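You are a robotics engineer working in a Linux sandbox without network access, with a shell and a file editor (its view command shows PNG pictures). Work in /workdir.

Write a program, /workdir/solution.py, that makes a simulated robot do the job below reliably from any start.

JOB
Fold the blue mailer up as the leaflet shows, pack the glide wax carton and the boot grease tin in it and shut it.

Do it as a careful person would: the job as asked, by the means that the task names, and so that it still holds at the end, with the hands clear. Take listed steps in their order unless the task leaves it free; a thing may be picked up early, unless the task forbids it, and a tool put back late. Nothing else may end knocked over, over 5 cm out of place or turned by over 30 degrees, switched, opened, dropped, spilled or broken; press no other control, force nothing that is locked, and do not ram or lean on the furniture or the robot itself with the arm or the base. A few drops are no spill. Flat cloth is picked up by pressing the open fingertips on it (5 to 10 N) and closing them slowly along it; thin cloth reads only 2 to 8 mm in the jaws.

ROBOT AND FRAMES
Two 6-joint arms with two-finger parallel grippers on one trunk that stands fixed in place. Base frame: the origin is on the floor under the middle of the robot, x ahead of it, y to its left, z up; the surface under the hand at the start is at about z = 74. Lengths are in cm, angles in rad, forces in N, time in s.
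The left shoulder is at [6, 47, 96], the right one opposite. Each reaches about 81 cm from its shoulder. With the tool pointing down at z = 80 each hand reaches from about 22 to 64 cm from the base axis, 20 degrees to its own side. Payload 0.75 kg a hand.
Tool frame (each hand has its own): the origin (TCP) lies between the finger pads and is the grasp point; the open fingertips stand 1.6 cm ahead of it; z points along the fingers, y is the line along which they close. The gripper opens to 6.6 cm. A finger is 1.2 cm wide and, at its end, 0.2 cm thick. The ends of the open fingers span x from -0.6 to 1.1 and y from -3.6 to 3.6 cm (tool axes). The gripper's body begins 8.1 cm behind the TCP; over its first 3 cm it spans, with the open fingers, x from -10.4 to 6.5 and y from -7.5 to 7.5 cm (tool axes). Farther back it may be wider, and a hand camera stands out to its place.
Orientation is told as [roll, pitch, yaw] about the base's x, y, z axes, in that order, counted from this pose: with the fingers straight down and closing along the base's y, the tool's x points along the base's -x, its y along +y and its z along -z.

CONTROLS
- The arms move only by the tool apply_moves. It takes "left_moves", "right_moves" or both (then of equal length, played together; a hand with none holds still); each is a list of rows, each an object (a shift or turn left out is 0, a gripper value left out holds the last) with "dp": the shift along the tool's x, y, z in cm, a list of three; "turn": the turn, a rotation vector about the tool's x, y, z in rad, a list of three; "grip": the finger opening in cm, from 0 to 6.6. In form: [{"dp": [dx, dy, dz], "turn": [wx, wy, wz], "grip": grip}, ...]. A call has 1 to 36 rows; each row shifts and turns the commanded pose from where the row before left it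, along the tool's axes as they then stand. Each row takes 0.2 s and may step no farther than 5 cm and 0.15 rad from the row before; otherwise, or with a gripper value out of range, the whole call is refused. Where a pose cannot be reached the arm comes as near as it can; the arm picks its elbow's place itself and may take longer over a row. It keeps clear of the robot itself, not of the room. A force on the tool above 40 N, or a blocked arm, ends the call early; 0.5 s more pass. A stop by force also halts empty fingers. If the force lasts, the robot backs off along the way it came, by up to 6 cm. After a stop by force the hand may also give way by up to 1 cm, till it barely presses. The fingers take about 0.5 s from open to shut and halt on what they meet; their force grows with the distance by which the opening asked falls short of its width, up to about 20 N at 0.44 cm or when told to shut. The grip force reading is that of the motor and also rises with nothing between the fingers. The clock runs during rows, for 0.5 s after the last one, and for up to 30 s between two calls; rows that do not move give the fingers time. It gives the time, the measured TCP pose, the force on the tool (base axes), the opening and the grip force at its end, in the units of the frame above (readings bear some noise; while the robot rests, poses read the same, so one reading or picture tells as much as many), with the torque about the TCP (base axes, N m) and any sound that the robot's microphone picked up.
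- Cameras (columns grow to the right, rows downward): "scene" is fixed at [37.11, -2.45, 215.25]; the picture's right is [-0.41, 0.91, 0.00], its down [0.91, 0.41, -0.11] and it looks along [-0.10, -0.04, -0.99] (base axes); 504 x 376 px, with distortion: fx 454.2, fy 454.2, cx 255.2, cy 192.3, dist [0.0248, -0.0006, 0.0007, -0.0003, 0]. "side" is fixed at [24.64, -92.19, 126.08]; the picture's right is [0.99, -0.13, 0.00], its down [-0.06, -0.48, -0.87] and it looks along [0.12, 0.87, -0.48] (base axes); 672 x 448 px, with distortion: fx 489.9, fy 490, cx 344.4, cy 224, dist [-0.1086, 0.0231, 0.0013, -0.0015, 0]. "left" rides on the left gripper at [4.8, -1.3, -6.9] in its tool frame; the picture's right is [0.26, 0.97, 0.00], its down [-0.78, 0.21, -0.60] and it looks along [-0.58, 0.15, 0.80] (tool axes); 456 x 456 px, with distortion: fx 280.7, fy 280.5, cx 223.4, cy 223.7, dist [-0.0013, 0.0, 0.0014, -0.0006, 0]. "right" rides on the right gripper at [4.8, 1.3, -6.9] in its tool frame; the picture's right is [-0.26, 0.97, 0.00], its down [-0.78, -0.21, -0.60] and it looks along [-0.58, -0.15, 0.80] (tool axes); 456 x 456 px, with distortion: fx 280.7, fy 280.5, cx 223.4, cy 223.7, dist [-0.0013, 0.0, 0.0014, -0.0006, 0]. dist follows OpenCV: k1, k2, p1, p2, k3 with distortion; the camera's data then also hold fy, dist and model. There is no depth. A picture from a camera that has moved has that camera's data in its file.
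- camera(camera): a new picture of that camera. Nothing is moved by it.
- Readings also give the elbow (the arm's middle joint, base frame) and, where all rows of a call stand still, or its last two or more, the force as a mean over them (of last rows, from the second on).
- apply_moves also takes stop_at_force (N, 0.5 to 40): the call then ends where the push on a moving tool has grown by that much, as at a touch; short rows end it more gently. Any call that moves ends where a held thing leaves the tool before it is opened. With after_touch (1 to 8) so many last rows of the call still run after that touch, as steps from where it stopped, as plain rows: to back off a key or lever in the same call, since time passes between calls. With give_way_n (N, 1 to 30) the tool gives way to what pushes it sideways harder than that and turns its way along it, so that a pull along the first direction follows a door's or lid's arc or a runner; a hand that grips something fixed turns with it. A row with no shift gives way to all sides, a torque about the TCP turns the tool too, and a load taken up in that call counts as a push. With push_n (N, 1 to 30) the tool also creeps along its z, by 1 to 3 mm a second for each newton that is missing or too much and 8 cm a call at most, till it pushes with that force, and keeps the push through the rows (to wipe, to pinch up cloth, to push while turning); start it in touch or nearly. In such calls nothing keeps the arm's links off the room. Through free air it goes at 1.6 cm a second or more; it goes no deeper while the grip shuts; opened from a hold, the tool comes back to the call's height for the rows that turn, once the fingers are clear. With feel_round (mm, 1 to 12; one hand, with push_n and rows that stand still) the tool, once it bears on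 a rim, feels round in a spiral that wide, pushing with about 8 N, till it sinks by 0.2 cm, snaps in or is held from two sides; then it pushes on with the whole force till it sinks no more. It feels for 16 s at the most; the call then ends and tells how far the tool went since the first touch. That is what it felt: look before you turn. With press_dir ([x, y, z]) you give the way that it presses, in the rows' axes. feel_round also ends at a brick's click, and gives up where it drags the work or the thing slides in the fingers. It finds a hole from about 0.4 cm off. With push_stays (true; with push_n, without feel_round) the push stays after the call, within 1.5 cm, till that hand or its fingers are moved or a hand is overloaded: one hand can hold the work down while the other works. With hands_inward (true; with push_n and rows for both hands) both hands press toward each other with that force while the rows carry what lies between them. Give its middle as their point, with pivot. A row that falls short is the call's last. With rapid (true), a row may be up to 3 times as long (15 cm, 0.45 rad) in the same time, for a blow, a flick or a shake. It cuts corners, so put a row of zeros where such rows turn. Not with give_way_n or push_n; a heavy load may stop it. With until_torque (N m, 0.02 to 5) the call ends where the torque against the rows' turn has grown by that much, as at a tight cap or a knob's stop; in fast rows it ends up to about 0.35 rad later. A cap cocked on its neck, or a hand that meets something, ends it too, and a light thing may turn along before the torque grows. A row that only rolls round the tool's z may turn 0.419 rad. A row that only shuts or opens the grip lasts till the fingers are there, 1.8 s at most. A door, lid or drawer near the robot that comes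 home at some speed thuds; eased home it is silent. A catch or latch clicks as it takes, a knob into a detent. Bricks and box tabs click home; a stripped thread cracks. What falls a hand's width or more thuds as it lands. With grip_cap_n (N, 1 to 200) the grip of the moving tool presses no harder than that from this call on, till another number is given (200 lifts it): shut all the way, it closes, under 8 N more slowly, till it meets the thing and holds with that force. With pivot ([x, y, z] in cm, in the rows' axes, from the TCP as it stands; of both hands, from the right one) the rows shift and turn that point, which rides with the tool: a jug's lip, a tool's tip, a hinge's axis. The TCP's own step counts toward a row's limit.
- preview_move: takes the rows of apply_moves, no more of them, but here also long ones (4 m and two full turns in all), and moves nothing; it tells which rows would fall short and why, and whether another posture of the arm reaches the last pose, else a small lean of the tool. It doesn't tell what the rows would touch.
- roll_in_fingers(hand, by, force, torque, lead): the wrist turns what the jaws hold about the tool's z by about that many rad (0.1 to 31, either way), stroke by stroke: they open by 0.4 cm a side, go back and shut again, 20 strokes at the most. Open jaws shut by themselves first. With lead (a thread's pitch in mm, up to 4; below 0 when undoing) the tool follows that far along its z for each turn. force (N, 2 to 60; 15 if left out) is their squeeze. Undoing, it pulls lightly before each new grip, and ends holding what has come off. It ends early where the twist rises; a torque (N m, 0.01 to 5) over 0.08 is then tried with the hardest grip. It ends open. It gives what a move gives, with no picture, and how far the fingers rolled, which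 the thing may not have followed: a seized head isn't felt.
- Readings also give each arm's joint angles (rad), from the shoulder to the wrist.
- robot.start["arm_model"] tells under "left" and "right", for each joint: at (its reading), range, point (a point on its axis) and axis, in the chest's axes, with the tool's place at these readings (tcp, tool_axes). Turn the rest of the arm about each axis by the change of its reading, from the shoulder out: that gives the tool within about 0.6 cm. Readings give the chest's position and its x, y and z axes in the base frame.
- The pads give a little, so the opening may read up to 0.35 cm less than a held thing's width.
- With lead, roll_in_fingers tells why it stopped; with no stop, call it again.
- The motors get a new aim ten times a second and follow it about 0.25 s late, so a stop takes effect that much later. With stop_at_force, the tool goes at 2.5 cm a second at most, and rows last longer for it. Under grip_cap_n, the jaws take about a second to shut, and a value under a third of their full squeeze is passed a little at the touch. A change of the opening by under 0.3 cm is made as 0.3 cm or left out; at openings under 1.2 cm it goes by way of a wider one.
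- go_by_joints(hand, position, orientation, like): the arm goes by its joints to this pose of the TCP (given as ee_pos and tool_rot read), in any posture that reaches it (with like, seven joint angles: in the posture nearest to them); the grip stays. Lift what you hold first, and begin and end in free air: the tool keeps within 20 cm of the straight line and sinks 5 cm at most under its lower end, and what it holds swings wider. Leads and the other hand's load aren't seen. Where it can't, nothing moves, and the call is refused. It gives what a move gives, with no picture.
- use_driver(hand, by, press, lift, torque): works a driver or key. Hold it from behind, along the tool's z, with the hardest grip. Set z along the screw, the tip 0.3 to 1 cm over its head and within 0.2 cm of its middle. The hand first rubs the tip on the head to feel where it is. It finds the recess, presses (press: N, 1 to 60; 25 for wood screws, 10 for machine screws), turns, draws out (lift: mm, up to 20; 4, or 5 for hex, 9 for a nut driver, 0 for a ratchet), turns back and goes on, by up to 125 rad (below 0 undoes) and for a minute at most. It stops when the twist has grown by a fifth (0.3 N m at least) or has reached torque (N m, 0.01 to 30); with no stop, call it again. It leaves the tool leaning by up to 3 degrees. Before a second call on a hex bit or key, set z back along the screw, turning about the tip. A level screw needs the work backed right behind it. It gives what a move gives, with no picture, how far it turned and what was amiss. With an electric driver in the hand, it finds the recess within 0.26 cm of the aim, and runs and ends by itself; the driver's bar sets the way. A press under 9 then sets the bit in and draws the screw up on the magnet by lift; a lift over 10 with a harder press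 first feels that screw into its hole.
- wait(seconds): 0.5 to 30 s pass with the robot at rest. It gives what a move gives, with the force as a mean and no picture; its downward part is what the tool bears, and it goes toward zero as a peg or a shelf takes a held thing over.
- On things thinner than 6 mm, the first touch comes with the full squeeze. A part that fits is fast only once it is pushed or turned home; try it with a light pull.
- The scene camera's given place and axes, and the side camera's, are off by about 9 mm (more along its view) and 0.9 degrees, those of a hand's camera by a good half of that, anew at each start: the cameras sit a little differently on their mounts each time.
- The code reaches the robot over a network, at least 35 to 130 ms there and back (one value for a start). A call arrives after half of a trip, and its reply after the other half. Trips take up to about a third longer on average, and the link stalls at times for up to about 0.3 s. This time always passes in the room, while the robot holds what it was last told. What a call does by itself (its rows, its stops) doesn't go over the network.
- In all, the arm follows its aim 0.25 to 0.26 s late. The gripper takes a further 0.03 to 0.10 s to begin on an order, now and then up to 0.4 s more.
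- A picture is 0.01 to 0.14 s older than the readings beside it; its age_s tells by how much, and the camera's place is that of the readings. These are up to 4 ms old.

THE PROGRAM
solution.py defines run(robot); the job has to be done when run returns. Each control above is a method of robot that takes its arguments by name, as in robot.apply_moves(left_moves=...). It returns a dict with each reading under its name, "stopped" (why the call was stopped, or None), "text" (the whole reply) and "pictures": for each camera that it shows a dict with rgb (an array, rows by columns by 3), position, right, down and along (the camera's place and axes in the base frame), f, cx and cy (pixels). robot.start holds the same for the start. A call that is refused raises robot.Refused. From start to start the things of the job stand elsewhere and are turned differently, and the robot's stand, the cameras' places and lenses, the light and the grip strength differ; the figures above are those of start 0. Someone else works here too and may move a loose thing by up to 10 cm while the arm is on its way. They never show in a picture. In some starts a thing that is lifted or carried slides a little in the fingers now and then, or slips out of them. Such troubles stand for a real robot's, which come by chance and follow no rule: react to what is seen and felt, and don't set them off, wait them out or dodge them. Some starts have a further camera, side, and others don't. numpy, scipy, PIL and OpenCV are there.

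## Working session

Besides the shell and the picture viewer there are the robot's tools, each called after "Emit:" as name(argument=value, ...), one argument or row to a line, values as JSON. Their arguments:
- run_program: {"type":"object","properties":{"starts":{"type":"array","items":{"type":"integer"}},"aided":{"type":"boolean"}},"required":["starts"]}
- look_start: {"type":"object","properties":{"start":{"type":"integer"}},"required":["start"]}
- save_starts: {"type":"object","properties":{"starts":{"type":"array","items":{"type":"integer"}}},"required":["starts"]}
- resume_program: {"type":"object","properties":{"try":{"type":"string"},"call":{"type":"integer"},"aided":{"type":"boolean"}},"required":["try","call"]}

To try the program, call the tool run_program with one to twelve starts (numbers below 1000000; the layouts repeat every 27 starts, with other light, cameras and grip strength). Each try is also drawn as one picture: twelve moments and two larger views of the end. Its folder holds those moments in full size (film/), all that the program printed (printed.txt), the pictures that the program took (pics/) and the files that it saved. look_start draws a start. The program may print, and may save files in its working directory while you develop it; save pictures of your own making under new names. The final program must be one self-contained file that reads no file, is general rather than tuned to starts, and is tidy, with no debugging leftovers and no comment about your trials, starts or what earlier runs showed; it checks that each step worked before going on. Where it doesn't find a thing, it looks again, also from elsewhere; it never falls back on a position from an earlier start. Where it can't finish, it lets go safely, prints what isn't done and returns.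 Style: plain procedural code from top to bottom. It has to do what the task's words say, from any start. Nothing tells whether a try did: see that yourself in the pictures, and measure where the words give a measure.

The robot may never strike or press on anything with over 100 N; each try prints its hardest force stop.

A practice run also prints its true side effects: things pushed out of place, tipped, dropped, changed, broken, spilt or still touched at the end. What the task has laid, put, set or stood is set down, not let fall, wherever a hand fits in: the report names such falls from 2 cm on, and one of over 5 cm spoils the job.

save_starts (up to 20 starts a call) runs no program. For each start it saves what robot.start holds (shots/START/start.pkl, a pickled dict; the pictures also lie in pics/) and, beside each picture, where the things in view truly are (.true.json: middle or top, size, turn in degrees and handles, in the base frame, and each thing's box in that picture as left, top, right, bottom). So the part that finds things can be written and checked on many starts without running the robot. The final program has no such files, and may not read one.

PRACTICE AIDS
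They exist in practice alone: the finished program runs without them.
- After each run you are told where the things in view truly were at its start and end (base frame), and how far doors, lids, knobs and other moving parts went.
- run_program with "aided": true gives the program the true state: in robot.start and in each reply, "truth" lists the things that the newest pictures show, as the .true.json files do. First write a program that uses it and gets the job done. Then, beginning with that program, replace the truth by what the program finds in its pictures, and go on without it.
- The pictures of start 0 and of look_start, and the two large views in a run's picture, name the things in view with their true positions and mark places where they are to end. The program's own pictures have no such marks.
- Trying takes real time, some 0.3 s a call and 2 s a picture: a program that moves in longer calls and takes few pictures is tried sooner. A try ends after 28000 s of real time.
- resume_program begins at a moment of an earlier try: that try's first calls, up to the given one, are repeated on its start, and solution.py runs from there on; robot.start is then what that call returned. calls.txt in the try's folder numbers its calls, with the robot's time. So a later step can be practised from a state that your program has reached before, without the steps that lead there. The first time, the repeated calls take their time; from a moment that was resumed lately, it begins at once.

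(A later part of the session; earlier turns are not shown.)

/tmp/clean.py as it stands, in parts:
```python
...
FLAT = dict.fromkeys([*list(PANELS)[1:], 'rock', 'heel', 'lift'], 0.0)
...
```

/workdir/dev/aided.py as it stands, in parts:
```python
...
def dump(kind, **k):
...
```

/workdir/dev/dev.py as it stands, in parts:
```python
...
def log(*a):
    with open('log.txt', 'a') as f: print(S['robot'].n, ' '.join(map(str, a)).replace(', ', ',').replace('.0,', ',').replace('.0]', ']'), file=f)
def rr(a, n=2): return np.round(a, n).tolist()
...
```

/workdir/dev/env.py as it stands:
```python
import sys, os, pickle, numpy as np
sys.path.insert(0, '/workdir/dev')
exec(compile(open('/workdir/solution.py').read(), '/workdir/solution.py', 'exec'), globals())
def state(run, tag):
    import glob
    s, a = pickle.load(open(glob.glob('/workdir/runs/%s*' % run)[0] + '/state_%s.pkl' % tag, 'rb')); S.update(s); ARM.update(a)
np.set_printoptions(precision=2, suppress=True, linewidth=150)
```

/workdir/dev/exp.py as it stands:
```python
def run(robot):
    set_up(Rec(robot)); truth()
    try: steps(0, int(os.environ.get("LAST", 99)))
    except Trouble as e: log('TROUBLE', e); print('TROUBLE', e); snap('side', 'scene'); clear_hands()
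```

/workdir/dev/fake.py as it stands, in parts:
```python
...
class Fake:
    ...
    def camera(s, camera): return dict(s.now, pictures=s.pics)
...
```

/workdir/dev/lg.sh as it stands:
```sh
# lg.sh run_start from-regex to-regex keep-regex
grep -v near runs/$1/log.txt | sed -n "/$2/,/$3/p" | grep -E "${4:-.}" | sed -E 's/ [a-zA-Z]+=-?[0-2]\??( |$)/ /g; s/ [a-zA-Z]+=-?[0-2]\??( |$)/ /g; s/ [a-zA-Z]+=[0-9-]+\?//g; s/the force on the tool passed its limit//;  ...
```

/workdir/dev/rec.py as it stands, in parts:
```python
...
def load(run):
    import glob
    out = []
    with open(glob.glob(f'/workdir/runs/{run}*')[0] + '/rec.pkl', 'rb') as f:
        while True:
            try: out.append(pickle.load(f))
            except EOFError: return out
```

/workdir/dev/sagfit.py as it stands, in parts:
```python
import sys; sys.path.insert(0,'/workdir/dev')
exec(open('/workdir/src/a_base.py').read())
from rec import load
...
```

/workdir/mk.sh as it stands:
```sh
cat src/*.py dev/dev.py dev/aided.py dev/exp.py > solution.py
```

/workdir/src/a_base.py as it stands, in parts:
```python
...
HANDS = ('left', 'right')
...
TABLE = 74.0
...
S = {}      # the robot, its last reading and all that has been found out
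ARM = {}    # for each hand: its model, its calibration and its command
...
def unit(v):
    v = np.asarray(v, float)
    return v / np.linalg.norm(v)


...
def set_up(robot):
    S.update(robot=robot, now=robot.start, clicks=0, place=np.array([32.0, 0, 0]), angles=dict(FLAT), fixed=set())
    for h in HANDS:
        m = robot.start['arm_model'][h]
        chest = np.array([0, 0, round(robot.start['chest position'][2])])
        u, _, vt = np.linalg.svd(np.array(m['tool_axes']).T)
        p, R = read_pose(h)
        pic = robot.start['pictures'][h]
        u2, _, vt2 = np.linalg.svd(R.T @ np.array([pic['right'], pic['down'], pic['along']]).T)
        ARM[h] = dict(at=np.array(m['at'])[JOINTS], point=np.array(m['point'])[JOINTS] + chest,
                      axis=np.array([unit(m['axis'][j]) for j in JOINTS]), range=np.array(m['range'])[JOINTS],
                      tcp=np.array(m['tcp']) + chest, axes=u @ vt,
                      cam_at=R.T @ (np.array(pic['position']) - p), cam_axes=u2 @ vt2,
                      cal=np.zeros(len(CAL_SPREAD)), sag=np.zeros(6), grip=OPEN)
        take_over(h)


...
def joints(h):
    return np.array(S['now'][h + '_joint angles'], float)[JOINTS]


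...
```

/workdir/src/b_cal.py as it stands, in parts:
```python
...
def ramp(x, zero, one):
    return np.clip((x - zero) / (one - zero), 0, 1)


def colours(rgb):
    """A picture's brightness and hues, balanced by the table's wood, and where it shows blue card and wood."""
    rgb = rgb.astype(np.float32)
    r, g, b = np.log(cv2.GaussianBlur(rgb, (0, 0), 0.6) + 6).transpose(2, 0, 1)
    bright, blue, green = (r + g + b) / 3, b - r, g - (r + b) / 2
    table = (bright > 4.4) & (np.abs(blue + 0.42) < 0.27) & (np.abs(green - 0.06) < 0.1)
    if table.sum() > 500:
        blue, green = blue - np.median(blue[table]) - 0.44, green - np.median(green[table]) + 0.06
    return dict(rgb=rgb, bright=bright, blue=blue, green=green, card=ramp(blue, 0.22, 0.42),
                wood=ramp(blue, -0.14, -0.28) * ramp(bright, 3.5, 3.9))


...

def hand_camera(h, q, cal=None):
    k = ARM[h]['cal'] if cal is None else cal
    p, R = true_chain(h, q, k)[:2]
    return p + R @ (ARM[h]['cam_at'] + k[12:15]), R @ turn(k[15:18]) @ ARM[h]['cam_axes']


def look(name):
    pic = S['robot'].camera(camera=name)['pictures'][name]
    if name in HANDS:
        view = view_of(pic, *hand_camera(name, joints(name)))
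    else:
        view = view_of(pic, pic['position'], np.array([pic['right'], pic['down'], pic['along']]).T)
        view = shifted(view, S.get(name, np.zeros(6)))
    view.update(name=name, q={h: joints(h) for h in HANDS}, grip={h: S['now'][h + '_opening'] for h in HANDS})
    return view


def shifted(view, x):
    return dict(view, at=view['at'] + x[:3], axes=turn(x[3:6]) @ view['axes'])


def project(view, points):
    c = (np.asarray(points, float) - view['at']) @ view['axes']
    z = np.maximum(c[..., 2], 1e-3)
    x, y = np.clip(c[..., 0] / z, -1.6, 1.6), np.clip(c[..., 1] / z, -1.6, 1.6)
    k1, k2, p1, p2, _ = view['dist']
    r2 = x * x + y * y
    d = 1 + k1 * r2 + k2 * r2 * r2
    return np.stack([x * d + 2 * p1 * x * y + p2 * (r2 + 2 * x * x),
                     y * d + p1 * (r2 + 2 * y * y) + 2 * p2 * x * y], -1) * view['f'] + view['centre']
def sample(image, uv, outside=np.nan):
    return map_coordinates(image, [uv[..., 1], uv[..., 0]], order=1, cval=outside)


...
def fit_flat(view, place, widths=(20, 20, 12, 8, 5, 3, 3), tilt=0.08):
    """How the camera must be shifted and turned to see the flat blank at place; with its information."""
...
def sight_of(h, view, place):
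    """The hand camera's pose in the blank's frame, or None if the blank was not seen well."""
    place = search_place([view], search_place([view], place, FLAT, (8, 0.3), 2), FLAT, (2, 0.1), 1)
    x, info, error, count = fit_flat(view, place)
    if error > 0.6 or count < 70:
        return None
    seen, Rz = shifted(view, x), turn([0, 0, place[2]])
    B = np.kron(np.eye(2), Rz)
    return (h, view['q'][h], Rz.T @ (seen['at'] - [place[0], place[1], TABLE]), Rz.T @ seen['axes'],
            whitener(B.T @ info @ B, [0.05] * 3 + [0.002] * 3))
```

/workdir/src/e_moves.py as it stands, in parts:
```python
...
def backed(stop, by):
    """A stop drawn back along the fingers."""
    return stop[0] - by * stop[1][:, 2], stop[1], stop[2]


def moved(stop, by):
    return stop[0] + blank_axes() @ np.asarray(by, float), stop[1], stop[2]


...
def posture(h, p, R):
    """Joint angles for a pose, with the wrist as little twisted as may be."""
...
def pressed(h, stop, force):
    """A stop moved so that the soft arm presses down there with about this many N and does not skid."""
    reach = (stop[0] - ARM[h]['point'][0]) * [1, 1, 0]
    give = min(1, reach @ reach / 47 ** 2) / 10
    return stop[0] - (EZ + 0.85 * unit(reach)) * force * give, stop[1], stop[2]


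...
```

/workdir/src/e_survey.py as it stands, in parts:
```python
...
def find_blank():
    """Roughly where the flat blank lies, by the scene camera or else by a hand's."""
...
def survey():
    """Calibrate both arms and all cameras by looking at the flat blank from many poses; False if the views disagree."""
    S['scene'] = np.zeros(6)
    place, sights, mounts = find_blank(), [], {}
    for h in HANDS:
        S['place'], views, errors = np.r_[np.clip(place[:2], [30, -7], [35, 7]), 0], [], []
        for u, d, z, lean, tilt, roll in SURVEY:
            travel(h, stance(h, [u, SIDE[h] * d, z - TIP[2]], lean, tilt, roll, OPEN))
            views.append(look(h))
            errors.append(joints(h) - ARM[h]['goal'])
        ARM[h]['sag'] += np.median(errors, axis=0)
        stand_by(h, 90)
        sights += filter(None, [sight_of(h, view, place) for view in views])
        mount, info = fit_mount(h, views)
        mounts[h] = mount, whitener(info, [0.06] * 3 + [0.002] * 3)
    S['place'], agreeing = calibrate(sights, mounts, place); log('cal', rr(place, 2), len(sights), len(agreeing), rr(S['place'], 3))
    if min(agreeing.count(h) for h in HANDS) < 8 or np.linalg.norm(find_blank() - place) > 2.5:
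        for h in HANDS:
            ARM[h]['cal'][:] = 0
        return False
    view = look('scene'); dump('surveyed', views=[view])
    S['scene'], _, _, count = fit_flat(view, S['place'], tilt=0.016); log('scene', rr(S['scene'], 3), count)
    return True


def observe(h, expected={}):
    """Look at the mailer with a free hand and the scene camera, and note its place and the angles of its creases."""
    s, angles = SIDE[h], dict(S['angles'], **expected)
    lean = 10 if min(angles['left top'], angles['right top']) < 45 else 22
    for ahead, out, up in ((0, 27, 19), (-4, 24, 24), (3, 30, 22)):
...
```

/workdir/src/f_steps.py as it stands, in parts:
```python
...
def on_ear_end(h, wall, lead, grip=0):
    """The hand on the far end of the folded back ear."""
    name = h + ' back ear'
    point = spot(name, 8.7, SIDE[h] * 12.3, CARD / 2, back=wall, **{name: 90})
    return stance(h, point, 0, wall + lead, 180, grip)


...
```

```bash
cd /workdir && python3 - <<'E'
import pickle,glob,numpy as np,cv2
for d in sorted(glob.glob('/workdir/shots/*'),key=lambda d:int(d.split('/')[-1])):
    st=pickle.load(open(d+'/start.pkl','rb'))
    if int(d.split('/')[-1])>=99: print(d.split('/')[-1],np.round(st['left_ee_pos']).tolist(),np.round(st['left_tool_rot'],1).tolist(),np.round(st['left_joint angles'],1).tolist(),np.round(st['right_ee_pos']).tolist(),np.round(st['right_tool_rot'],1).tolist())
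st=pickle.load(open('/workdir/shots/514/start.pkl','rb'))
ims=[cv2.resize(st['pictures'][n]['rgb'],None,fx=376/st['pictures'][n]['rgb'].shape[0],fy=376/st['pictures'][n]['rgb'].shape[0]) for n in ('scene','side','left')]
cv2.imwrite('v/a.png',np.hstack(ims)[...,::-1])
E
```

```text
99 [40.0, 22.0, 100.0] [0.0, 0.0, -0.0] [0.6, 0.2, 0.0, 1.5, 0.0, 1.5, 0.6] [34.0, -9.0, 98.0] [-0.0, 0.0, 0.0]
500 [35.0, 23.0, 107.0] [0.0, 0.0, -0.0] [0.7, 0.1, 0.0, 1.5, 0.0, 1.6, 0.7] [34.0, -8.0, 99.0] [-0.0, 0.0, 0.0]
501 [29.0, 3.0, 107.0] [0.0, 0.0, -0.0] [1.1, 0.6, 0.0, 0.7, 0.0, 1.9, 1.1] [33.0, -25.0, 108.0] [-0.0, 0.0, 0.0]
502 [35.0, 7.0, 101.0] [0.0, 0.0, -0.0] [1.0, 0.5, 0.0, 1.0, 0.0, 1.6, 0.9] [45.0, -40.0, 102.0] [-0.0, 0.0, 0.0]
503 [28.0, 7.0, 106.0] [0.0, 0.0, -0.0] [1.1, 0.4, 0.0, 1.1, 0.0, 1.7, 1.1] [32.0, -15.0, 105.0] [-0.0, 0.0, 0.0]
504 [34.0, 24.0, 104.0] [0.0, 0.0, -0.0] [0.7, 0.0, 0.0, 1.6, 0.0, 1.5, 0.7] [34.0, -10.0, 101.0] [-0.0, 0.0, 0.0]
505 [35.0, 22.0, 105.0] [0.0, 0.0, -0.0] [0.7, 0.1, 0.0, 1.5, 0.0, 1.6, 0.7] [27.0, -10.0, 106.0] [-0.0, 0.0, 0.0]
506 [39.0, 15.0, 94.0] [0.0, 0.0, -0.0] [0.8, 0.4, 0.0, 1.4, 0.0, 1.4, 0.8] [34.0, -9.0, 98.0] [-0.0, 0.0, 0.0]
507 [29.0, 2.0, 107.0] [0.0, 0.0, -0.0] [1.1, 0.6, 0.0, 0.6, 0.0, 1.9, 1.1] [43.0, -35.0, 107.0] [-0.0, 0.0, 0.0]
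508 [26.0, 12.0, 107.0] [0.0, 0.0, -0.0] [1.0, 0.2, 0.0, 1.3, 0.0, 1.7, 1.0] [41.0, -24.0, 101.0] [-0.0, 0.0, 0.0]
509 [34.0, 8.0, 101.0] [0.0, 0.0, -0.0] [0.9, 0.5, 0.0, 1.1, 0.0, 1.6, 0.9] [37.0, -32.0, 99.0] [-0.0, 0.0, 0.0]
510 [38.0, 18.0, 97.0] [0.0, 0.0, -0.0] [0.7, 0.3, 0.0, 1.5, 0.0, 1.4, 0.7] [34.0, -7.0, 102.0] [-0.0, 0.0, 0.0]
511 [28.0, 7.0, 104.0] [0.0, 0.0, -0.0] [1.1, 0.4, 0.0, 1.1, 0.0, 1.7, 1.1] [39.0, -27.0, 97.0] [-0.0, 0.0, 0.0]
512 [34.0, 10.0, 104.0] [0.0, 0.0, -0.0] [0.9, 0.4, 0.0, 1.1, 0.0, 1.7, 0.9] [32.0, -16.0, 105.0] [-0.0, 0.0, 0.0]
513 [35.0, 0.0, 101.0] [0.0, 0.0, -0.0] [1.0, 0.9, 0.0, 0.2, 0.0, 2.0, 1.0] [34.0, -38.0, 103.0] [-0.0, 0.0, 0.0]
514 [32.0, 72.0, 100.0] [-0.0, 0.0, 0.0] [-0.8, 0.0, 0.0, 1.7, -0.0, 1.4, -0.8] [34.0, -10.0, 103.0] [-0.0, 0.0, 0.0]
515 [42.0, 40.0, 107.0] [0.0, 0.0, -0.0] [0.2, 0.1, 0.0, 1.5, 0.0, 1.6, 0.2] [34.0, -7.0, 102.0] [-0.0, 0.0, 0.0]
516 [34.0, 8.0, 99.0] [0.0, 0.0, -0.0] [0.9, 0.5, 0.0, 1.2, 0.0, 1.5, 0.9] [37.0, -19.0, 101.0] [-0.0, 0.0, 0.0]
517 [28.0, 5.0, 107.0] [0.0, 0.0, -0.0] [1.1, 0.4, 0.0, 0.9, 0.0, 1.8, 1.1] [43.0, -29.0, 104.0] [-0.0, 0.0, 0.0]
518 [38.0, 17.0, 99.0] [0.0, 0.0, -0.0] [0.7, 0.3, 0.0, 1.4, 0.0, 1.5, 0.7] [36.0, -21.0, 100.0] [-0.0, 0.0, 0.0]
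519 [29.0, 2.0, 106.0] [0.0, 0.0, -0.0] [1.1, 0.6, 0.0, 0.6, 0.0, 1.9, 1.1] [38.0, -39.0, 101.0] [-0.0, 0.0, 0.0]
520 [28.0, 7.0, 106.0] [0.0, 0.0, -0.0] [1.1, 0.4, 0.0, 1.0, 0.0, 1.7, 1.1] [32.0, -16.0, 103.0] [-0.0, 0.0, 0.0]
521 [34.0, 9.0, 104.0] [0.0, 0.0, -0.0] [0.9, 0.4, 0.0, 1.1, 0.0, 1.7, 0.9] [39.0, -23.0, 99.0] [-0.0, 0.0, 0.0]
522 [35.0, 4.0, 99.0] [0.0, 0.0, -0.0] [1.0, 0.6, 0.0, 0.9, 0.0, 1.6, 1.0] [34.0, -37.0, 100.0] [-0.0, 0.0, 0.0]
523 [34.0, 8.0, 102.0] [0.0, 0.0, -0.0] [0.9, 0.5, 0.0, 1.0, 0.0, 1.7, 0.9] [39.0, -32.0, 101.0] [-0.0, 0.0, 0.0]
524 [34.0, 9.0, 104.0] [0.0, 0.0, -0.0] [0.9, 0.4, 0.0, 1.0, 0.0, 1.7, 0.9] [32.0, -16.0, 105.0] [-0.0, 0.0, 0.0]
525 [35.0, 6.0, 104.0] [0.0, 0.0, -0.0] [1.0, 0.6, 0.0, 0.8, 0.0, 1.8, 1.0] [36.0, -22.0, 103.0] [-0.0, 0.0, 0.0]
526 [33.0, 13.0, 102.0] [0.0, 0.0, -0.0] [0.9, 0.3, 0.0, 1.3, 0.0, 1.5, 0.9] [37.0, -20.0, 98.0] [-0.0, 0.0, 0.0]
527 [42.0, 26.0, 103.0] [0.0, 0.0, -0.0] [0.5, 0.2, 0.0, 1.4, 0.0, 1.5, 0.5] [39.0, -14.0, 98.0] [-0.0, 0.0, 0.0]
528 [29.0, -1.0, 105.0] [0.0, 0.0, -0.0] [1.1, 0.8, 0.0, 0.3, 0.0, 2.1, 1.1] [36.0, -31.0, 102.0] [-0.0, 0.0, 0.0]
529 [35.0, 7.0, 102.0] [0.0, 0.0, -0.0] [1.0, 0.5, 0.0, 0.9, 0.0, 1.7, 0.9] [40.0, -32.0, 98.0] [-0.0, 0.0, 0.0]
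530 [28.0, 5.0, 105.0] [0.0, 0.0, -0.0] [1.1, 0.4, 0.0, 1.0, 0.0, 1.7, 1.1] [35.0, -24.0, 104.0] [-0.0, 0.0, 0.0]
531 [38.0, 18.0, 100.0] [0.0, 0.0, -0.0] [0.7, 0.3, 0.0, 1.4, 0.0, 1.5, 0.7] [33.0, -11.0, 100.0] [-0.0, 0.0, 0.0]
532 [41.0, 23.0, 98.0] [0.0, 0.0, -0.0] [0.6, 0.2, 0.0, 1.5, 0.0, 1.4, 0.6] [33.0, -12.0, 100.0] [-0.0, 0.0, 0.0]
533 [36.0, 20.0, 100.0] [0.0, 0.0, -0.0] [0.7, 0.2, 0.0, 1.6, 0.0, 1.4, 0.7] [34.0, -10.0, 101.0] [-0.0, 0.0, 0.0]
534 [35.0, 2.0, 98.0] [0.0, 0.0, -0.0] [1.0, 0.7, 0.0, 0.7, 0.0, 1.7, 1.0] [43.0, -35.0, 104.0] [-0.0, 0.0, 0.0]
535 [27.0, 9.0, 106.0] [0.0, 0.0, -0.0] [1.1, 0.3, 0.0, 1.2, 0.0, 1.7, 1.1] [42.0, -24.0, 97.0] [-0.0, 0.0, 0.0]
536 [35.0, 7.0, 103.0] [0.0, 0.0, -0.0] [1.0, 0.5, 0.0, 0.9, 0.0, 1.7, 0.9] [33.0, -26.0, 107.0] [-0.0, 0.0, 0.0]
537 [43.0, 29.0, 97.0] [0.0, 0.0, -0.0] [0.4, 0.2, 0.0, 1.6, 0.0, 1.4, 0.4] [33.0, -13.0, 102.0] [-0.0, 0.0, 0.0]
538 [34.0, 9.0, 102.0] [0.0, 0.0, -0.0] [0.9, 0.4, 0.0, 1.1, 0.0, 1.6, 0.9] [40.0, -31.0, 99.0] [-0.0, 0.0, 0.0]
```

View /workdir/v/a.png

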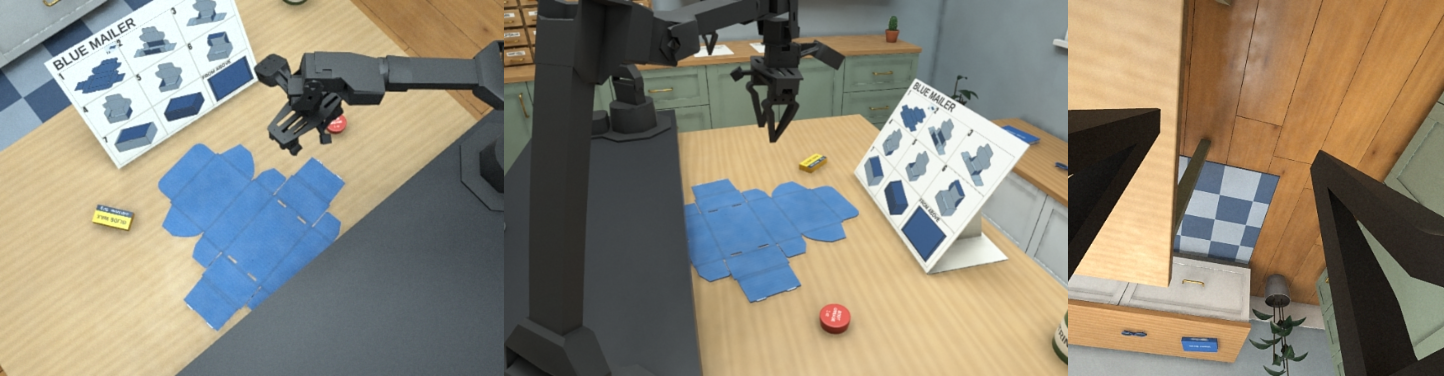

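```bash
cd /workdir && python3 - <<'E'
import re
p='src/b_cal.py'; s=open(p).read()
old=s[s.index("def colours(rgb):"):s.index("def hand_camera(")]
new='''WOOD = (-0.44, 0.06)    # how blue and how green the table is in a balanced picture


def hues(rgb):
    """A picture's brightness, and how blue and how green it is."""
    r, g, b = np.log(cv2.GaussianBlur(rgb.astype(np.float32), (0, 0), 0.6) + 6).transpose(2, 0, 1)
    return (r + g + b) / 3, b - r, g - (r + b) / 2


def colours(rgb, cast=WOOD):
    """A picture's hues, balanced by the table's wood, and where it shows blue card and wood."""
    bright, blue, green = hues(rgb)
    table = (bright > 4.4) & (np.abs(blue - cast[0]) < 0.25) & (np.abs(green - cast[1]) < 0.1)
    if table.sum() > 500:
        cast = np.median(blue[table]), np.median(green[table])
    blue, green = blue + (WOOD[0] - cast[0]), green + (WOOD[1] - cast[1])
    return dict(rgb=rgb.astype(np.float32), bright=bright, blue=blue, green=green, card=ramp(blue, 0.22, 0.42),
                wood=ramp(blue, -0.14, -0.28) * ramp(bright, 3.5, 3.9))


'''
s=s.replace(old,new)
old=s[s.index("def look(name):"):s.index("def shifted(")]
new='''def look(name):
    """A new view: a camera's picture, lens, place and axes (right, down, along as columns)."""
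    pic = S['robot'].camera(camera=name)['pictures'][name]
    view = dict(colours(pic['rgb'], S['cast'].get(name, WOOD)), name=name, f=np.array([pic['f'], pic.get('fy', pic['f'])]),
                centre=np.array([pic['cx'], pic['cy']]), dist=np.array(pic.get('dist', np.zeros(5)), float),
                at=np.array(pic['position'], float), axes=np.array([pic['right'], pic['down'], pic['along']]).T)
    if name not in HANDS:
        return shifted(view, S['scene'])
    at, axes = hand_camera(name, joints(name))
    return dict(view, at=at, axes=axes, q=joints(name))


def note_cast(name):
    """Note in which hues a camera sees the table's wood."""
    view = look(name)
    uv = project(view, np.mgrid[24:52, -45:45, TABLE:TABLE + 1].reshape(3, -1).T)
    bright, blue, green = (sample(image, uv) for image in hues(view['rgb']))
    bare = (bright > 4.2) & (blue < 0)
    if bare.sum() > 50:
        S['cast'][name] = np.percentile(blue[bare], 35), np.median(green[bare])


'''
s=s.replace(old,new).replace("view['q'][h]","view['q']")
open(p,'w').write(s)
p='src/a_base.py'; s=open(p).read()
s=s.replace("angles=dict(FLAT), fixed=set())","angles=dict(FLAT), fixed=set(), cast={})")
open(p,'w').write(s)
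p='src/e_survey.py'; s=open(p).read()
s=s.replace("""    S['scene'] = np.zeros(6)
""","""    S['scene'] = np.zeros(6)
    for name in ('scene', *HANDS):
        note_cast(name)
""")
s=s.replace("""    if min(agreeing.count(h) for h in HANDS) < 8 or np.linalg.norm(find_blank() - place) > 2.5:
        for h in HANDS:
            ARM[h]['cal'][:] = 0
        return False
    view = look('scene'); dump('surveyed', views=[view])
    S['scene'], _, _, count = fit_flat(view, S['place'], tilt=0.016); log('scene', rr(S['scene'], 3), count)
    return True
""","""    view = look('scene'); dump('surveyed', views=[view])
    offset, _, _, count = fit_flat(view, S['place'], tilt=0.016); log('scene', rr(offset, 3), count, {k: rr(v) for k, v in S['cast'].items()})
    if min(agreeing.count(h) for h in HANDS) < 8 or count < 70 or np.linalg.norm(find_blank() - place) > 2.5:
        for h in HANDS:
            ARM[h]['cal'][:] = 0
        return False
    S['scene'] = offset
    return True
""")
open(p,'w').write(s)
E
grep -n "view_of\|\['grip'\]\[\|'q'\]" src/*.py dev/dev.py dev/aided.py; grep -h " scene \[" runs/060*/log.txt runs/059*/log.txt | awk '{print $NF}' | tr '\n' ' '; for r in runs/060_*/; do echo -n "$r "; awk '/SAVED lbe/{print p} {if($2=="obs")p=$3" "$4}' $r/log.txt; done
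```

```text
src/b_cal.py:204:    return (h, view['q'], Rz.T @ (seen['at'] - [place[0], place[1], TABLE]), Rz.T @ seen['axes'],
315 271 345 368 282 367 311 294 284 275 329 0 344 288 247 389 285 368 331 290 359 283 277 366 runs/060_start100/ l M34.6,-0.6,-6
runs/060_start105/ l M34.6,-0.5,-5
runs/060_start56/ l M34.6,-0.4,-5
runs/060_start71/ l M33.9,0,-6
runs/060_start77/ l M34.4,-0.2,-6
runs/060_start80/ l M34,-0.1,-6
runs/060_start81/ l M34.5,-0.2,-7
runs/060_start82/ l M33.6,-1,-8
runs/060_start85/ l M34.6,-0.4,-9
runs/060_start87/ l M34.3,-0.1,-5
runs/060_start89/ l M34.8,0.4,-4
runs/060_start99/ 
```

```bash
cd /workdir && W=200 dev/lg.sh 060_start85 "== fold_ears" "zzz" keep | cut -c1-200 | head -60
```

```text
(no output)
```

```bash
cd /workdir && cat dev/lg.sh; grep -n "==\|SAVED" runs/060_start85/log.txt | tail -5; tail -32 runs/060_start85/log.txt | cut -c1-190
```

```text
# lg.sh run_start from-regex to-regex keep-regex
grep -v near runs/$1/log.txt | sed -n "/$2/,/$3/p" | grep -E "${4:-.}" | sed -E 's/ [a-zA-Z]+=-?[0-2]\??( |$)/ /g; s/ [a-zA-Z]+=-?[0-2]\??( |$)/ /g; s/ [a-zA-Z]+=[0-9-]+\?//g; s/the force on the tool passed its limit//; s/\(the readings.*//' | cut -c1-${W:-150}
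29:152 == raise_walls
37:197 SAVED ear t 335
51:254 SAVED raise_walls t 444
52:254 == fold_ears
61:313 SAVED lbe t 587
171 ease [8.15,-13.95,0.25] e [-0.7,0.7,0.2] F [6,-2,-6] 6.61 M[29.3,-3.6],13  
172 up [8.1,-12.89,3.37] e [0.1,-0.1,0.4] F [4,-11,-1] 6.61 M[29.2,-3.6],13 rbe=37 
180 obs r M28.6,-3.6,13 ag=444/23 d=0.1,-0,-0.0  | rbe=17
186 under [8.58,-12.89,0.59] e [0.1,-0.1,0.1] F [-7,-5,5] 3.0 M[29.2,-3.6],13 rbe=18 
187 top [8.68,-5.62,2.31] e [0.2,-0.3,0.1] F [-8,-7,5] 3.0 M[29.2,-3.6],13 rbe=150 
195 obs r M28.6,-3.5,13 ag=457/33 d=0.1,0,-0.1  | rbe=90
197 SAVED ear t 335
208 obs r M28.6,-3.8,13 ag=467/34 d=0,-0,-0.1  | rbe=90
214 wall t51 [5.56,-9.25,3.3] e [-0.1,-0.3,-0.3] F [1,2,1] 0.19 M[29.1,-3.9],12 B=63 rbe=89 
216 down t19 [7.26,-9.07,2.74] e [-0.3,-0.1,-0.3] F [-6,-8,0] 0.19 M[29.2,-3.9],12 B=31 rbe=90 
223 obs l M28.5,-3.8,13 ag=479/68 d=-0.1,0.1,-0.5  | B=28 rbe=90
228 rocked t-15 [9.26,-8.86,5.01] e [0,0.1,0.1] F [-11,-11,2] 0.19 M[30.5,0.2],0,t37 B=28 L=2 rbe=88 
232 obs l M28.7,0.3,-0 ag=531/83 d=-1.1,0.1,-0.4  | B=29 rbe=88 R=38 heel=-3 lift=4
239 pinched t35 [-6.52,5.59,12.88] e [0.3,-0,0.2] F [1,-10,-1] 0.3 M[30.3,0.2],0,t37 B=28 F=11 L=3 rbe=86 
244 half t13 [-5.75,5.7,6.67] e [0.5,-0.1,0.3] F [-1,6,4] 0.27 M[28.3,0.2],-1,t13 B=28 F=58 L=3? lbe=1 low=2 rbe=86 
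245 down t0 [-5.94,5.56,4.35] e [-0.1,-0.4,0.7] F [-6,9,12] 0.23 M[29.7,0.3],1 B=28 F=87 lbe=1 llw=1 rbe=86 
246 over t-54 [-2.65,5.51,2.82] e [0,-0.6,0.9] F [-10,11,14] 0.23 M[29.8,0.3],1 B=24 F=140 lbe=1 lfe=-6 llw=1 rbe=86 rfe=-6 
248 back t3 [-6,5.48,4.39] e [-0.1,-0.2,0.4] F [2,-10,0] 0.19 M[29.8,0.3],1 B=22 F=86 lbe=1 lfe=-1 llw=1 rbe=86 rfe=-1 
250 slid t4 [-6.3,5.36,4.27] e [0,-0.7,0.7] F [2,-6,13] 0.19 M[34.5,0.1],-7 B=24 F=87 lbe=1 lfe=-1 llw=1 rbe=86 rfe=-1 
254 obs r M33.8,0,-7 ag=578/66 d=0,-0.1,0.1  | F=88 B=23 rbe=87
254 SAVED raise_walls t 444
254 == fold_ears
261 ear [-2.4,-6.22,3.43] e [0.3,-0.3,0] F [-6,-8,2] 0.0 M[34.8,0.2],-6 B=24 F=86 lbe=1 lfe=-1 llw=1? rbe=86 rfe=142 
269 obs r M34.1,0.3,-6 ag=620/63 d=0,0,-0.1  | F=87 B=23 rfe=85 rbe=87
284 obs l M34.1,0.4,-6 ag=497/78 d=-0.1,0.1,-0.3  | F=86 B=24 rfe=85 rbe=87
290 ear [-2.29,5.9,3.71] e [0.5,-0.1,0.2] F [-5,8,4] 0.0 M[35.2,-0.3],-9 B=24 F=87 lbe=1 lfe=148 llw=1? rbe=86 rfe=85 
298 obs l M34.5,-0.2,-9 ag=602/85 d=-0,0.1,-0.2  | F=86 B=24 lfe=88 rfe=85 rbe=87
304 under [8.98,12.85,0.37] e [0.3,0.2,0] F [-5,5,4] 3.0 M[35.2,-0.3],-9 B=24 F=86 lbe=2 lfe=88 llw=1 rbe=86 rfe=85 
305 top [7.83,5.65,3.32] e [0.4,0.3,0.1] F [-8,10,3] 3.0 M[35.3,-0.4],-10 B=25 F=86 L=-1 lbe=151 lfe=88 llw=1 rbe=86 rfe=85 
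313 obs l M34.6,-0.4,-9 ag=641/78 d=-0,-0,0.0  | F=86 B=24 lfe=88 lbe=86 rfe=86 rbe=87
313 SAVED lbe t 587
314 TROUBLE the left hand cannot reach [44.5  7.1 84.9]
```

```bash
cd /workdir && ./mk.sh && cat > dev/reach.py <<'E'
exec(open('/workdir/dev/env.py').read())
state('060_start85','lbe')
def margin(h,stop):
    # how far the stop can be pushed away from the shoulder before it misses
    p,R=stop[:2]; out=unit((p-19*R[:,2]-ARM[h]['point'][0])*[1,1,0])
    for d in np.arange(6,-6,-0.5):
        try: posture(h,p+d*out,R); return d
        except Trouble: pass
    return -9
for place in ([34.6,-0.4,-9],[34.6,-0.6,-6],[34.3,0,-7],[33.5,0.3,-5],[33.5,1,-3],[33,0.5,0]):
    S['place']=np.array([place[0],place[1],np.radians(place[2])]); out=[]
    for wall in (22,38,50):
        lead,top=-16-wall,min(88,wall+49)
        st=on_ear_end('left',wall,lead,4); near=backed(st,5); via=moved(near,[0,2,max(0,TABLE+13-near[0][2])])
        out.append([margin('left',x) for x in (via,near,st,pressed('left',on_ear_end('left',top,lead),6))])
    print(place,out)
E
python3 dev/reach.py
```

```text
[34.6, -0.4, -9] [[np.float64(0.5), np.float64(-0.5), np.float64(0.5), np.float64(6.0)], [np.float64(1.5), np.float64(0.5), np.float64(1.5), np.float64(6.0)], [np.float64(2.0), np.float64(1.5), np.float64(2.5), np.float64(6.0)]]
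[34.6, -0.6, -6] [[np.float64(2.0), np.float64(0.0), np.float64(1.0), np.float64(6.0)], [np.float64(3.0), np.float64(1.0), np.float64(2.0), np.float64(6.0)], [np.float64(3.0), np.float64(2.0), np.float64(3.0), np.float64(6.0)]]
[34.3, 0, -7] [[np.float64(1.5), np.float64(0.5), np.float64(1.5), np.float64(6.0)], [np.float64(2.5), np.float64(1.5), np.float64(2.5), np.float64(6.0)], [np.float64(3.5), np.float64(2.5), np.float64(3.5), np.float64(6.0)]]
[33.5, 0.3, -5] [[np.float64(3.0), np.float64(2.0), np.float64(3.0), np.float64(6.0)], [np.float64(4.0), np.float64(3.0), np.float64(4.0), np.float64(6.0)], [np.float64(5.5), np.float64(3.5), np.float64(4.5), np.float64(6.0)]]
[33.5, 1, -3] [[np.float64(4.0), np.float64(3.0), np.float64(4.0), np.float64(6.0)], [np.float64(5.0), np.float64(4.0), np.float64(5.0), np.float64(6.0)], [np.float64(5.5), np.float64(4.5), np.float64(5.5), np.float64(6.0)]]
[33, 0.5, 0] [[np.float64(5.0), np.float64(4.0), np.float64(5.0), np.float64(6.0)], [np.float64(6.0), np.float64(4.5), np.float64(5.5), np.float64(6.0)], [np.float64(6.0), np.float64(5.5), np.float64(6.0), np.float64(6.0)]]
```

```bash
cd /workdir && for s in 100 105 56 71 77 80 81 82 87 89; do echo "-- $s"; grep -E "^[0-9]+ (upright|face|swung|nudged|close|firm) " runs/060_start$s/log.txt | head -8 | awk '{o=$1" "$2; for(i=9;i<=NF;i++) if($i ~ /^(F|B|riw|rwt|row|rfe|rbe)=/) o=o" "$i; printf "%s | ", o} END{print ""}' | sed -E 's/[0-9]+ (upright|face|swung|nudged|close|firm)/\1/g; s/ (rbe|row)=[0-9]+//g'; grep -c press runs/060_start$s/log.txt; done
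```

```text
-- 100
upright B=92 F=85? rfe=89 riw=4 rwt=5 | face B=92 F=85? rfe=90 riw=39 rwt=66 | swung B=91 F=85 rfe=90 riw=38 rwt=68 | nudged B=91 F=91 rfe=90 riw=42 rwt=71 | nudged B=91 F=91 rfe=90 riw=47 rwt=71 | face B=91? F=85 rfe=90 riw=40 rwt=78 | close B=91 F=85 rfe=89 riw=77 rwt=77 | firm B=90 F=88 rfe=90 riw=101 rwt=80 | 
24
-- 105
upright B=89 F=84? rfe=91 riw=3 rwt=4 | face B=89 F=84? rfe=91 riw=11 rwt=89 | swung B=89 F=85 rfe=89 riw=9 rwt=93 | nudged B=89 F=91 rfe=89 riw=9 rwt=98 | nudged B=89 F=91 rfe=89 riw=13 rwt=98 | face B=89 F=91 rfe=89 riw=10 rwt=98 | close B=90 F=87 rfe=89 riw=52 rwt=98 | firm B=91 F=88 rfe=90 riw=96 rwt=84 | 
1
-- 56
upright B=90 F=85? rfe=89 riw=3 rwt=4 | face B=90 F=85? rfe=90 riw=11 rwt=90 | swung B=90 F=85 rfe=89 riw=9 rwt=96 | nudged B=90 F=88 rfe=89 riw=13 rwt=98 | nudged B=90 F=88 rfe=89 riw=17 rwt=98 | face B=90 F=88 rfe=89 riw=16 rwt=98 | close B=90 F=87 rfe=90 riw=51 rwt=99 | firm B=90 F=88 rfe=90 riw=99 rwt=81 | 
1
-- 71
upright B=90 F=84? rfe=88 riw=3 rwt=4 | face B=90 F=84? rfe=90 riw=11 rwt=90 | swung B=90 F=84 rfe=89 riw=10 rwt=93 | nudged B=89 F=88 rfe=89 riw=10 rwt=98 | nudged B=89 F=88 rfe=89 riw=15 rwt=99 | face B=89 F=88 rfe=89 riw=11 rwt=98 | close B=89 F=88 rfe=90 riw=51 rwt=99 | firm B=90 F=88 rfe=90 riw=97 rwt=83 | 
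1
-- 77
upright B=88 F=85? rfe=88 riw=4 rwt=4 | face B=88 F=85? rfe=90 riw=11 rwt=92 | swung B=88 F=86 rfe=89 riw=12 rwt=97 | nudged B=88 F=87 rfe=89 riw=16 rwt=98 | nudged B=88 F=87 rfe=90 riw=20 rwt=99 | face B=88 F=87 rfe=89 riw=16 rwt=98 | close B=88 F=87 rfe=89 riw=54 rwt=98 | firm B=88 F=88 rfe=90 riw=97 rwt=83 | 
1
-- 80
upright B=91 F=85? rfe=89 riw=3 rwt=4 | face B=91? F=85 rfe=90 riw=11 rwt=92 | swung B=91 F=85 rfe=89 riw=10 rwt=96 | nudged B=91 F=86 rfe=90 riw=12 rwt=98 | nudged B=91 F=86 rfe=90 riw=18 rwt=98 | face B=91 F=86 rfe=89 riw=15 rwt=98 | close B=91 F=86 rfe=90 riw=54 rwt=98 | firm B=91 F=88 rfe=90 riw=98 rwt=82 | 
1
-- 81
upright B=86 F=85? rfe=91 riw=3 rwt=4 | face B=86 F=85? rfe=92 riw=11 rwt=94 | swung B=86 F=86 rfe=90 riw=12 rwt=98 | nudged B=86 F=91 rfe=90 riw=19 rwt=98 | nudged B=86 F=91 rfe=90 riw=24 rwt=99 | face B=86 F=86 rfe=90 riw=18 rwt=96 | close B=86 F=86 rfe=90 riw=54 rwt=98 | firm B=88 F=88 rfe=90 riw=98 rwt=82 | 
1
-- 82
upright B=92 F=86? rfe=90 riw=3 rwt=4 | face B=91 F=86? rfe=90 riw=39 rwt=67 | swung B=91 F=86 rfe=90 riw=36 rwt=72 | nudged B=91 F=91 rfe=90 riw=42 rwt=74 | nudged B=91 F=91 rfe=90 riw=46 rwt=75 | face B=91 F=86 rfe=90 riw=37 rwt=82 | close B=91 F=86 rfe=89 riw=61 rwt=92 | firm B=90 F=88 rfe=90 riw=99 rwt=81 | 
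1
-- 87
upright B=89 F=84? rfe=88 riw=3 rwt=4 | face B=90 F=84? rfe=90 riw=12 rwt=90 | swung B=90 F=85 rfe=89 riw=11 rwt=95 | nudged B=90 F=91 rfe=90 riw=14 rwt=99 | nudged B=90 F=91 rfe=90 riw=18 rwt=99 | face B=90 F=91 rfe=90 riw=15 rwt=98 | close B=90 F=89 rfe=90 riw=52 rwt=99 | firm B=91 F=88 rfe=90 riw=98 rwt=83 | 
1
-- 89
upright B=90 F=85? rfe=91 riw=3 rwt=4 | face B=90 F=85? rfe=91 riw=11 rwt=93 | swung B=90 F=85 rfe=89 riw=10 rwt=96 | nudged B=90 F=86 rfe=89 riw=12 rwt=98 | nudged B=90 F=86 rfe=89 riw=16 rwt=98 | face B=90 F=86 rfe=89 riw=13 rwt=98 | close B=90 F=86 rfe=90 riw=53 rwt=98 | firm B=91 F=87 rfe=90 riw=99 rwt=82 | 
3
```

```bash
cd /workdir && W=170 dev/lg.sh 060_start100 "== lock_sides" "SAVED right" | sed -E 's/ (lbe|lfe|rbe|L|llw|T)=[0-9-]+//g' | head -70
```

```text
395 == lock_sides
399 obs r M34.9,-0.8,-6 ag=688/20 d=0.1,0,-0.1  | F=86 B=88 rfe=89
400 rolled [2.58,9.56,3.91] e [0.2,0.1,0.2] F [5,-9,-0] 0.18 M[35.1,-0.7],-6,t7 B=88 F=85 low=7 
403 under [-3.52,-19.47,0.81] e [-0,0.4,-0] F [-4,-3,5] 5.44 M[35.1,-0.7],-5,t7 B=87 F=85 low=7 rfe=89 
406 pinched [-3.64,-17.86,5.87] e [-0.1,0.4,-0] F [2,2,4] 0.18 M[35.1,-0.8],-5,t2 B=90 F=85 rfe=89 riw=3 row=27 rwt=3 
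407 up [-3.65,-9.63,10.55] e [-0.2,0.1,-0.2] F [-5,-10,0] 0.18 M[35.2,-0.8],-5,t1 B=91 rfe=89 row=89 
417 obs r M35.4,-0.7,-5 ag=587/92 d=-0,0.1,0.3 !rbe=84/90 | F=85 B=91 rfe=87 row=41
424 upright [-1.68,-10.68,9.83] e [0.2,-0.2,-0.2] F [-5,-6,4] 6.55 M[35.3,-0.8],-5 B=92 rfe=89 riw=4 rlw=-4 row=82 rwt=5 
425 face [-1.46,-5.74,6.18] e [0.7,-0.2,0.3] F [-4,-8,4] 6.55 M[35.3,-0.8],-5 B=92 rfe=90 riw=39 row=90 rwt=66 
426 swung [-1.43,-5.45,6.23] e [0.7,0.1,0.4] F [-2,-6,5] 6.59 M[35.3,-0.8],-5 B=91 F=85 rfe=90 riw=38 row=90 rwt=68 
427 nudged [-2.21,-5.5,5.87] e [0,0.1,0.2] F [-8,-9,4] 3.81 M[35.2,-0.8],-5 B=91 F=91 rfe=90 riw=42 row=90 rwt=71 
428 nudged [-2.18,-5.4,5.53] e [0.1,0.4,0.5] F [-2,2,8] 3.81 M[35.2,-0.8],-5 B=91 F=91 rfe=90 riw=47 row=90 rwt=71 
430 face [-1.95,-5.85,5.41] e [0.3,-0,0.3] F [-6,-5,4] 6.55 M[35.3,-0.9],-5 F=85 rfe=90 riw=40 row=87 rwt=78 
432 close [-0.82,-9.79,1.33] e [0.4,-0.4,-0] F [7,6,-3] 3.37 M[35.3,-0.9],-4 B=91 F=85 rfe=89 riw=77 row=88 rwt=77 
436 low [-1.34,-9.58,1.07] e [0.4,-0.5,-0.1] F [-6,-12,2] 3.4 M[35,-0.6],-6 B=91 F=85 rfe=89 riw=80 row=88 rwt=77 
437 in [-1.73,-9.02,1.17] e [0.1,0.1,-0] F [7,12,-1] 0.93 M[34.9,-0.2],-8,t1 B=91 F=85 rfe=90 riw=111 row=90 rwt=69 
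441 cap11 [-1.13,-8.65,1.36] e [0.1,0.2,0.2] F [1,0,-0] 0.85 M[35.2,-0.3],-7 B=91 F=85 rfe=90 riw=111 row=90 rwt=69 
442 press16 [-1.33,-8.85,1.28] e [0.7,1.3,1.5] F [8,14,3] 0.85 M[34.9,-0.5],-7 B=91 F=85 rfe=90 riw=111 row=90 rwt=69 
443 press23 [-1.47,-9.09,0.62] e [0.9,1.5,1.5] F [5,8,14] 0.93 M[34.8,-0.6],-7 B=91 F=85 rfe=90 riw=110 row=90 rwt=70 
444   STOP stopped in row 4 (right hand):  at 46 N 
444 press30 [-1.59,-9.07,0.49] e [0,0,-0] F [-2,-4,1] 0.93 M[34.8,-0.6],-6 B=91 F=85 rfe=90 riw=110 row=90 rwt=70 stopped in row 4 (right hand):  at 
448 cap8 [-1.25,-8.81,1.47] e [-0,0,-0.1] F [2,2,-8] 0.89 M[35.1,-0.5],-6,t2 B=91 F=85 rfe=90 riw=111 row=90 rwt=69 
449 press16 [-1.45,-9.32,0.67] e [0.5,0.8,0.7] F [6,10,6] 0.89 M[34.8,-0.9],-6 B=91 F=85 rfe=90 riw=110 row=90 rwt=70 
450 press23 [-1.45,-9.33,0.5] e [0.9,1.3,2] F [-0,2,35] 0.89 M[34.8,-0.9],-6 B=91 F=85 rfe=90 riw=110 row=90 rwt=71 
451   STOP stopped in row 3 (right hand):  at 48 N 
451 press30 [-1.51,-9.36,0.49] e [0,0,0] F [-1,-3,0] 0.93 M[34.8,-0.9],-6 B=91 F=85 rfe=90 riw=110 row=90 rwt=70 stopped in row 3 (right hand):  at 4
455 cap15 [-1.03,-8.9,1.79] e [0.2,-0.1,-0] F [-0,-1,-0] 0.85 M[35,-0.5],-6,t1 B=91 F=85 rfe=90 riw=110 row=90 rwt=70 
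456 press16 [-1.27,-9.16,1.58] e [0.7,1,1.3] F [8,10,6] 0.85 M[34.8,-0.8],-6 B=91 F=85 rfe=90 riw=110 row=90 rwt=70 
457 press23 [-1.26,-9.12,1.31] e [1.1,1.5,1.9] F [4,4,24] 0.89 M[34.8,-0.8],-6 B=91 F=85 rfe=90 riw=108 row=90 rwt=72 
458 press30 [-1.36,-9.24,0.57] e [1.3,1.8,2.1] F [7,8,22] 0.89 M[34.8,-0.8],-6 B=91 F=85 rfe=90 riw=105 row=90 rwt=75 
459   STOP stopped in row 4 (right hand):  at 56 N 
459 press37 [-1.35,-9.25,0.5] e [0,-0,-0] F [0,-1,1] 0.89 M[34.8,-0.8],-6 B=91 F=85 rfe=90 riw=104 row=90 rwt=76 stopped in row 4 (right hand):  at 5
460   STOP stopped in row 11 (right hand):  at 52 N 
460 press44 [-1.27,-9.14,0.54] e [0,0,-0] F [-0,-1,-0] 0.93 M[34.8,-0.8],-6 B=91 F=85 rfe=90 riw=104 row=90 rwt=76 stopped in row 11 (right hand):  a
465 cap20 [-1.27,-8.77,2.14] e [0.1,0,-0.1] F [1,1,0] 0.85 M[34.9,-0.4],-7,t1 B=91 F=85 rfe=90 riw=105 row=90 rwt=75 
466 press16 [-1.31,-9.1,1.8] e [0.7,1,1.2] F [6,10,9] 0.89 M[34.7,-0.7],-7 B=90 F=85 rfe=90 riw=105 row=90 rwt=75 
467 press23 [-1.33,-9.13,1.45] e [1,1.5,1.9] F [3,6,23] 0.89 M[34.7,-0.7],-7 B=90 F=85 rfe=90 riw=104 row=90 rwt=76 
468 press30 [-1.37,-9.14,0.7] e [1.3,1.9,2.1] F [6,9,20] 0.89 M[34.7,-0.7],-7 B=90 F=85 rfe=90 riw=102 row=90 rwt=78 
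469   STOP stopped in row 4 (right hand):  at 52 N 
469 press37 [-1.48,-9.14,0.49] e [-0,-0,0] F [-0,-2,-0] 0.93 M[34.7,-0.7],-7 B=90 F=85 rfe=90 riw=101 row=90 rwt=79 stopped in row 4 (right hand):  a
474 cap12 [-1.32,-8.82,2.03] e [0.1,-0,-0.1] F [5,6,-1] 0.89 M[34.8,-0.4],-7,t1 B=90 F=85 rfe=90 riw=103 row=90 rwt=77 
475 press16 [-1.35,-9.04,1.72] e [0.6,1.1,1.2] F [5,8,12] 0.89 M[34.6,-0.6],-7 B=90 F=85 rfe=90 riw=103 row=90 rwt=78 
476 press23 [-1.47,-9.03,1.05] e [0.9,1.6,1.5] F [4,10,17] 0.93 M[34.6,-0.6],-7 B=90 F=85 rfe=90 riw=102 row=90 rwt=78 
477 press30 [-1.55,-9.19,0.55] e [1.1,1.9,2.4] F [3,8,32] 0.93 M[34.5,-0.8],-7 B=90 F=85 rfe=90 riw=101 row=90 rwt=79 
478   STOP stopped in row 4 (right hand):  at 52 N 
478 press37 [-1.57,-9.18,0.51] e [-0,-0,0] F [-0,-1,1] 0.93 M[34.5,-0.8],-7 B=90 F=85 rfe=90 riw=101 row=90 rwt=79 stopped in row 4 (right hand):  at
482 cap16 [-1.12,-8.96,2.12] e [0.1,-0.1,-0.1] F [1,-1,-1] 0.85 M[34.8,-0.6],-7,t1 B=90 F=85 rfe=90 riw=103 row=90 rwt=77 
483 press16 [-1.26,-9.3,1.87] e [0.7,0.8,1.3] F [6,8,6] 0.89 M[34.5,-0.8],-6 B=90 F=85 rfe=90 riw=104 row=90 rwt=77 
484 press23 [-1.3,-9.26,1.55] e [1,1.3,1.9] F [5,6,21] 0.89 M[34.5,-0.8],-6 B=90 F=85 rfe=90 riw=103 row=90 rwt=78 
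485 press30 [-1.36,-9.29,1.01] e [1.3,1.8,2.3] F [6,6,24] 0.93 M[34.5,-0.8],-6 B=90 F=85 rfe=90 riw=101 row=90 rwt=79 
486   STOP stopped in row 4 (right hand):  at 43 N 
486 press37 [-1.42,-9.26,0.52] e [-0,0,0] F [1,1,1] 0.93 M[34.5,-0.8],-6 B=90 F=87 rfe=90 riw=100 row=90 rwt=80 stopped in row 4 (right hand):  at 43
491 firm [-1.13,-8.66,1.62] e [0.1,-0.1,0] F [0,-2,-0] 0.85 M[34.9,-0.3],-7 B=90 F=88 rfe=90 riw=101 row=90 rwt=80 
491 SAVED right t 921
```

```bash
cd /workdir && for r in runs/060_* runs/059_* ; do awk -v r=$r '/== lock_sides/{on=1} on&&$2=="obs"{o=$0} on&&$2=="rolled"&&!b0{match($0,/ B=[0-9]+/); b0=substr($0,RSTART,RLENGTH)} on&&$2=="upright"{match($0,/ B=[0-9]+/); t=substr($0,RSTART,RLENGTH); sub(/.*\|/,"",o); getline; match($0,/riw.*/); print r, "first",b0,"true",t," seen",o," ",substr($0,RSTART,RLENGTH); exit}' $r/log.txt; done
```

```text
runs/060_start100 first  B=88 true  B=92  seen  F=85 B=91 lfe=84 lbe=90 rfe=87 rbe=84 row=41   riw=39 rlw=-2 row=90 rwt=66 
runs/060_start105 first  B=88 true  B=89  seen  F=84 B=89 lfe=84 lbe=90 rfe=88 rbe=85 row=44   riw=11 row=90 rwt=89 
runs/060_start56 first  B=89 true  B=90  seen  F=85 B=88 lfe=89 lbe=91 rfe=87 rbe=85 row=44   riw=11 row=90 rwt=90 
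runs/060_start71 first  B=89 true  B=90  seen  F=85 B=88 lfe=84 lbe=91 rfe=86 rbe=84 row=44   riw=11 row=90 rwt=90 
runs/060_start77 first  B=88 true  B=88  seen  F=85 B=86 lfe=85 lbe=92 rfe=89 rbe=87 row=43   riw=11 row=90 rwt=92 
runs/060_start80 first  B=90 true  B=91  seen  F=86 B=89 lfe=84 lbe=89 rfe=87 rbe=84 row=42   riw=11 row=90 rwt=92 
runs/060_start81 first  B=89 true  B=86  seen  F=85 B=86 lfe=87 lbe=89 rfe=89 rbe=86 row=44 R=-2   riw=11 row=90 rwt=94 
runs/060_start82 first  B=89 true  B=92  seen  F=86 B=90 lfe=88 lbe=89 rfe=88 rbe=86 row=43   riw=39 rlw=-3 row=90 rwt=67 
runs/060_start87 first  B=88 true  B=89  seen  F=84 B=88 lfe=84 lbe=90 rfe=83 rbe=84 row=44   riw=12 row=90 rwt=90 
runs/060_start89 first  B=89 true  B=90  seen  F=86 B=88 lfe=84 lbe=91 rfe=91 rbe=83 row=44   riw=11 row=90 rwt=93 
runs/059_start60 first  B=89 true  B=90  seen  F=81 B=88 lfe=85 lbe=91 rfe=87 rbe=85 row=42   riw=41 row=90 rwt=66 
runs/059_start63 first  B=89 true  B=90  seen  F=83 B=88 lfe=84 lbe=90 rfe=82 rbe=83 row=44   riw=42 row=90 rwt=65 
runs/059_start68 first  B=90 true  B=90  seen  F=82 B=89 lfe=83 lbe=91 rfe=87 rbe=84 row=43   riw=36 row=90 rwt=70 
runs/059_start69 first  B=89 true  B=89  seen  F=82 B=88 lfe=86 lbe=90 rfe=86 rbe=83 row=45   riw=38 row=90 rwt=66 
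runs/059_start71 first  B=88 true  B=90  seen  F=78 B=89 lfe=90 lbe=90 rfe=81 rbe=83 row=42   riw=38 row=90 rwt=68 
runs/059_start74 first  B=88 true  B=88  seen  F=82 B=87 lfe=90 lbe=92 rfe=86 rbe=86 row=42   riw=36 row=90 rwt=69 
runs/059_start75 first  B=89 true  B=90  seen  F=81 B=89 lfe=81 lbe=91 rfe=87 rbe=85 row=43   riw=40 row=90 rwt=66 
runs/059_start76 first  B=89 true  B=90  seen  F=82 B=88 lfe=87 lbe=90 rfe=91 rbe=85 row=44   riw=27 row=90 rwt=76 
runs/059_start77 first  B=88 true  B=88  seen  F=70 B=87 lfe=92 lbe=88 rfe=92 rbe=85 row=43   riw=49 row=90 rwt=55 
runs/059_start79 first  B=88 true  B=89  seen  F=82 B=88 lfe=85 lbe=92 rfe=87 rbe=83 row=43   riw=41 row=90 rwt=65 
```

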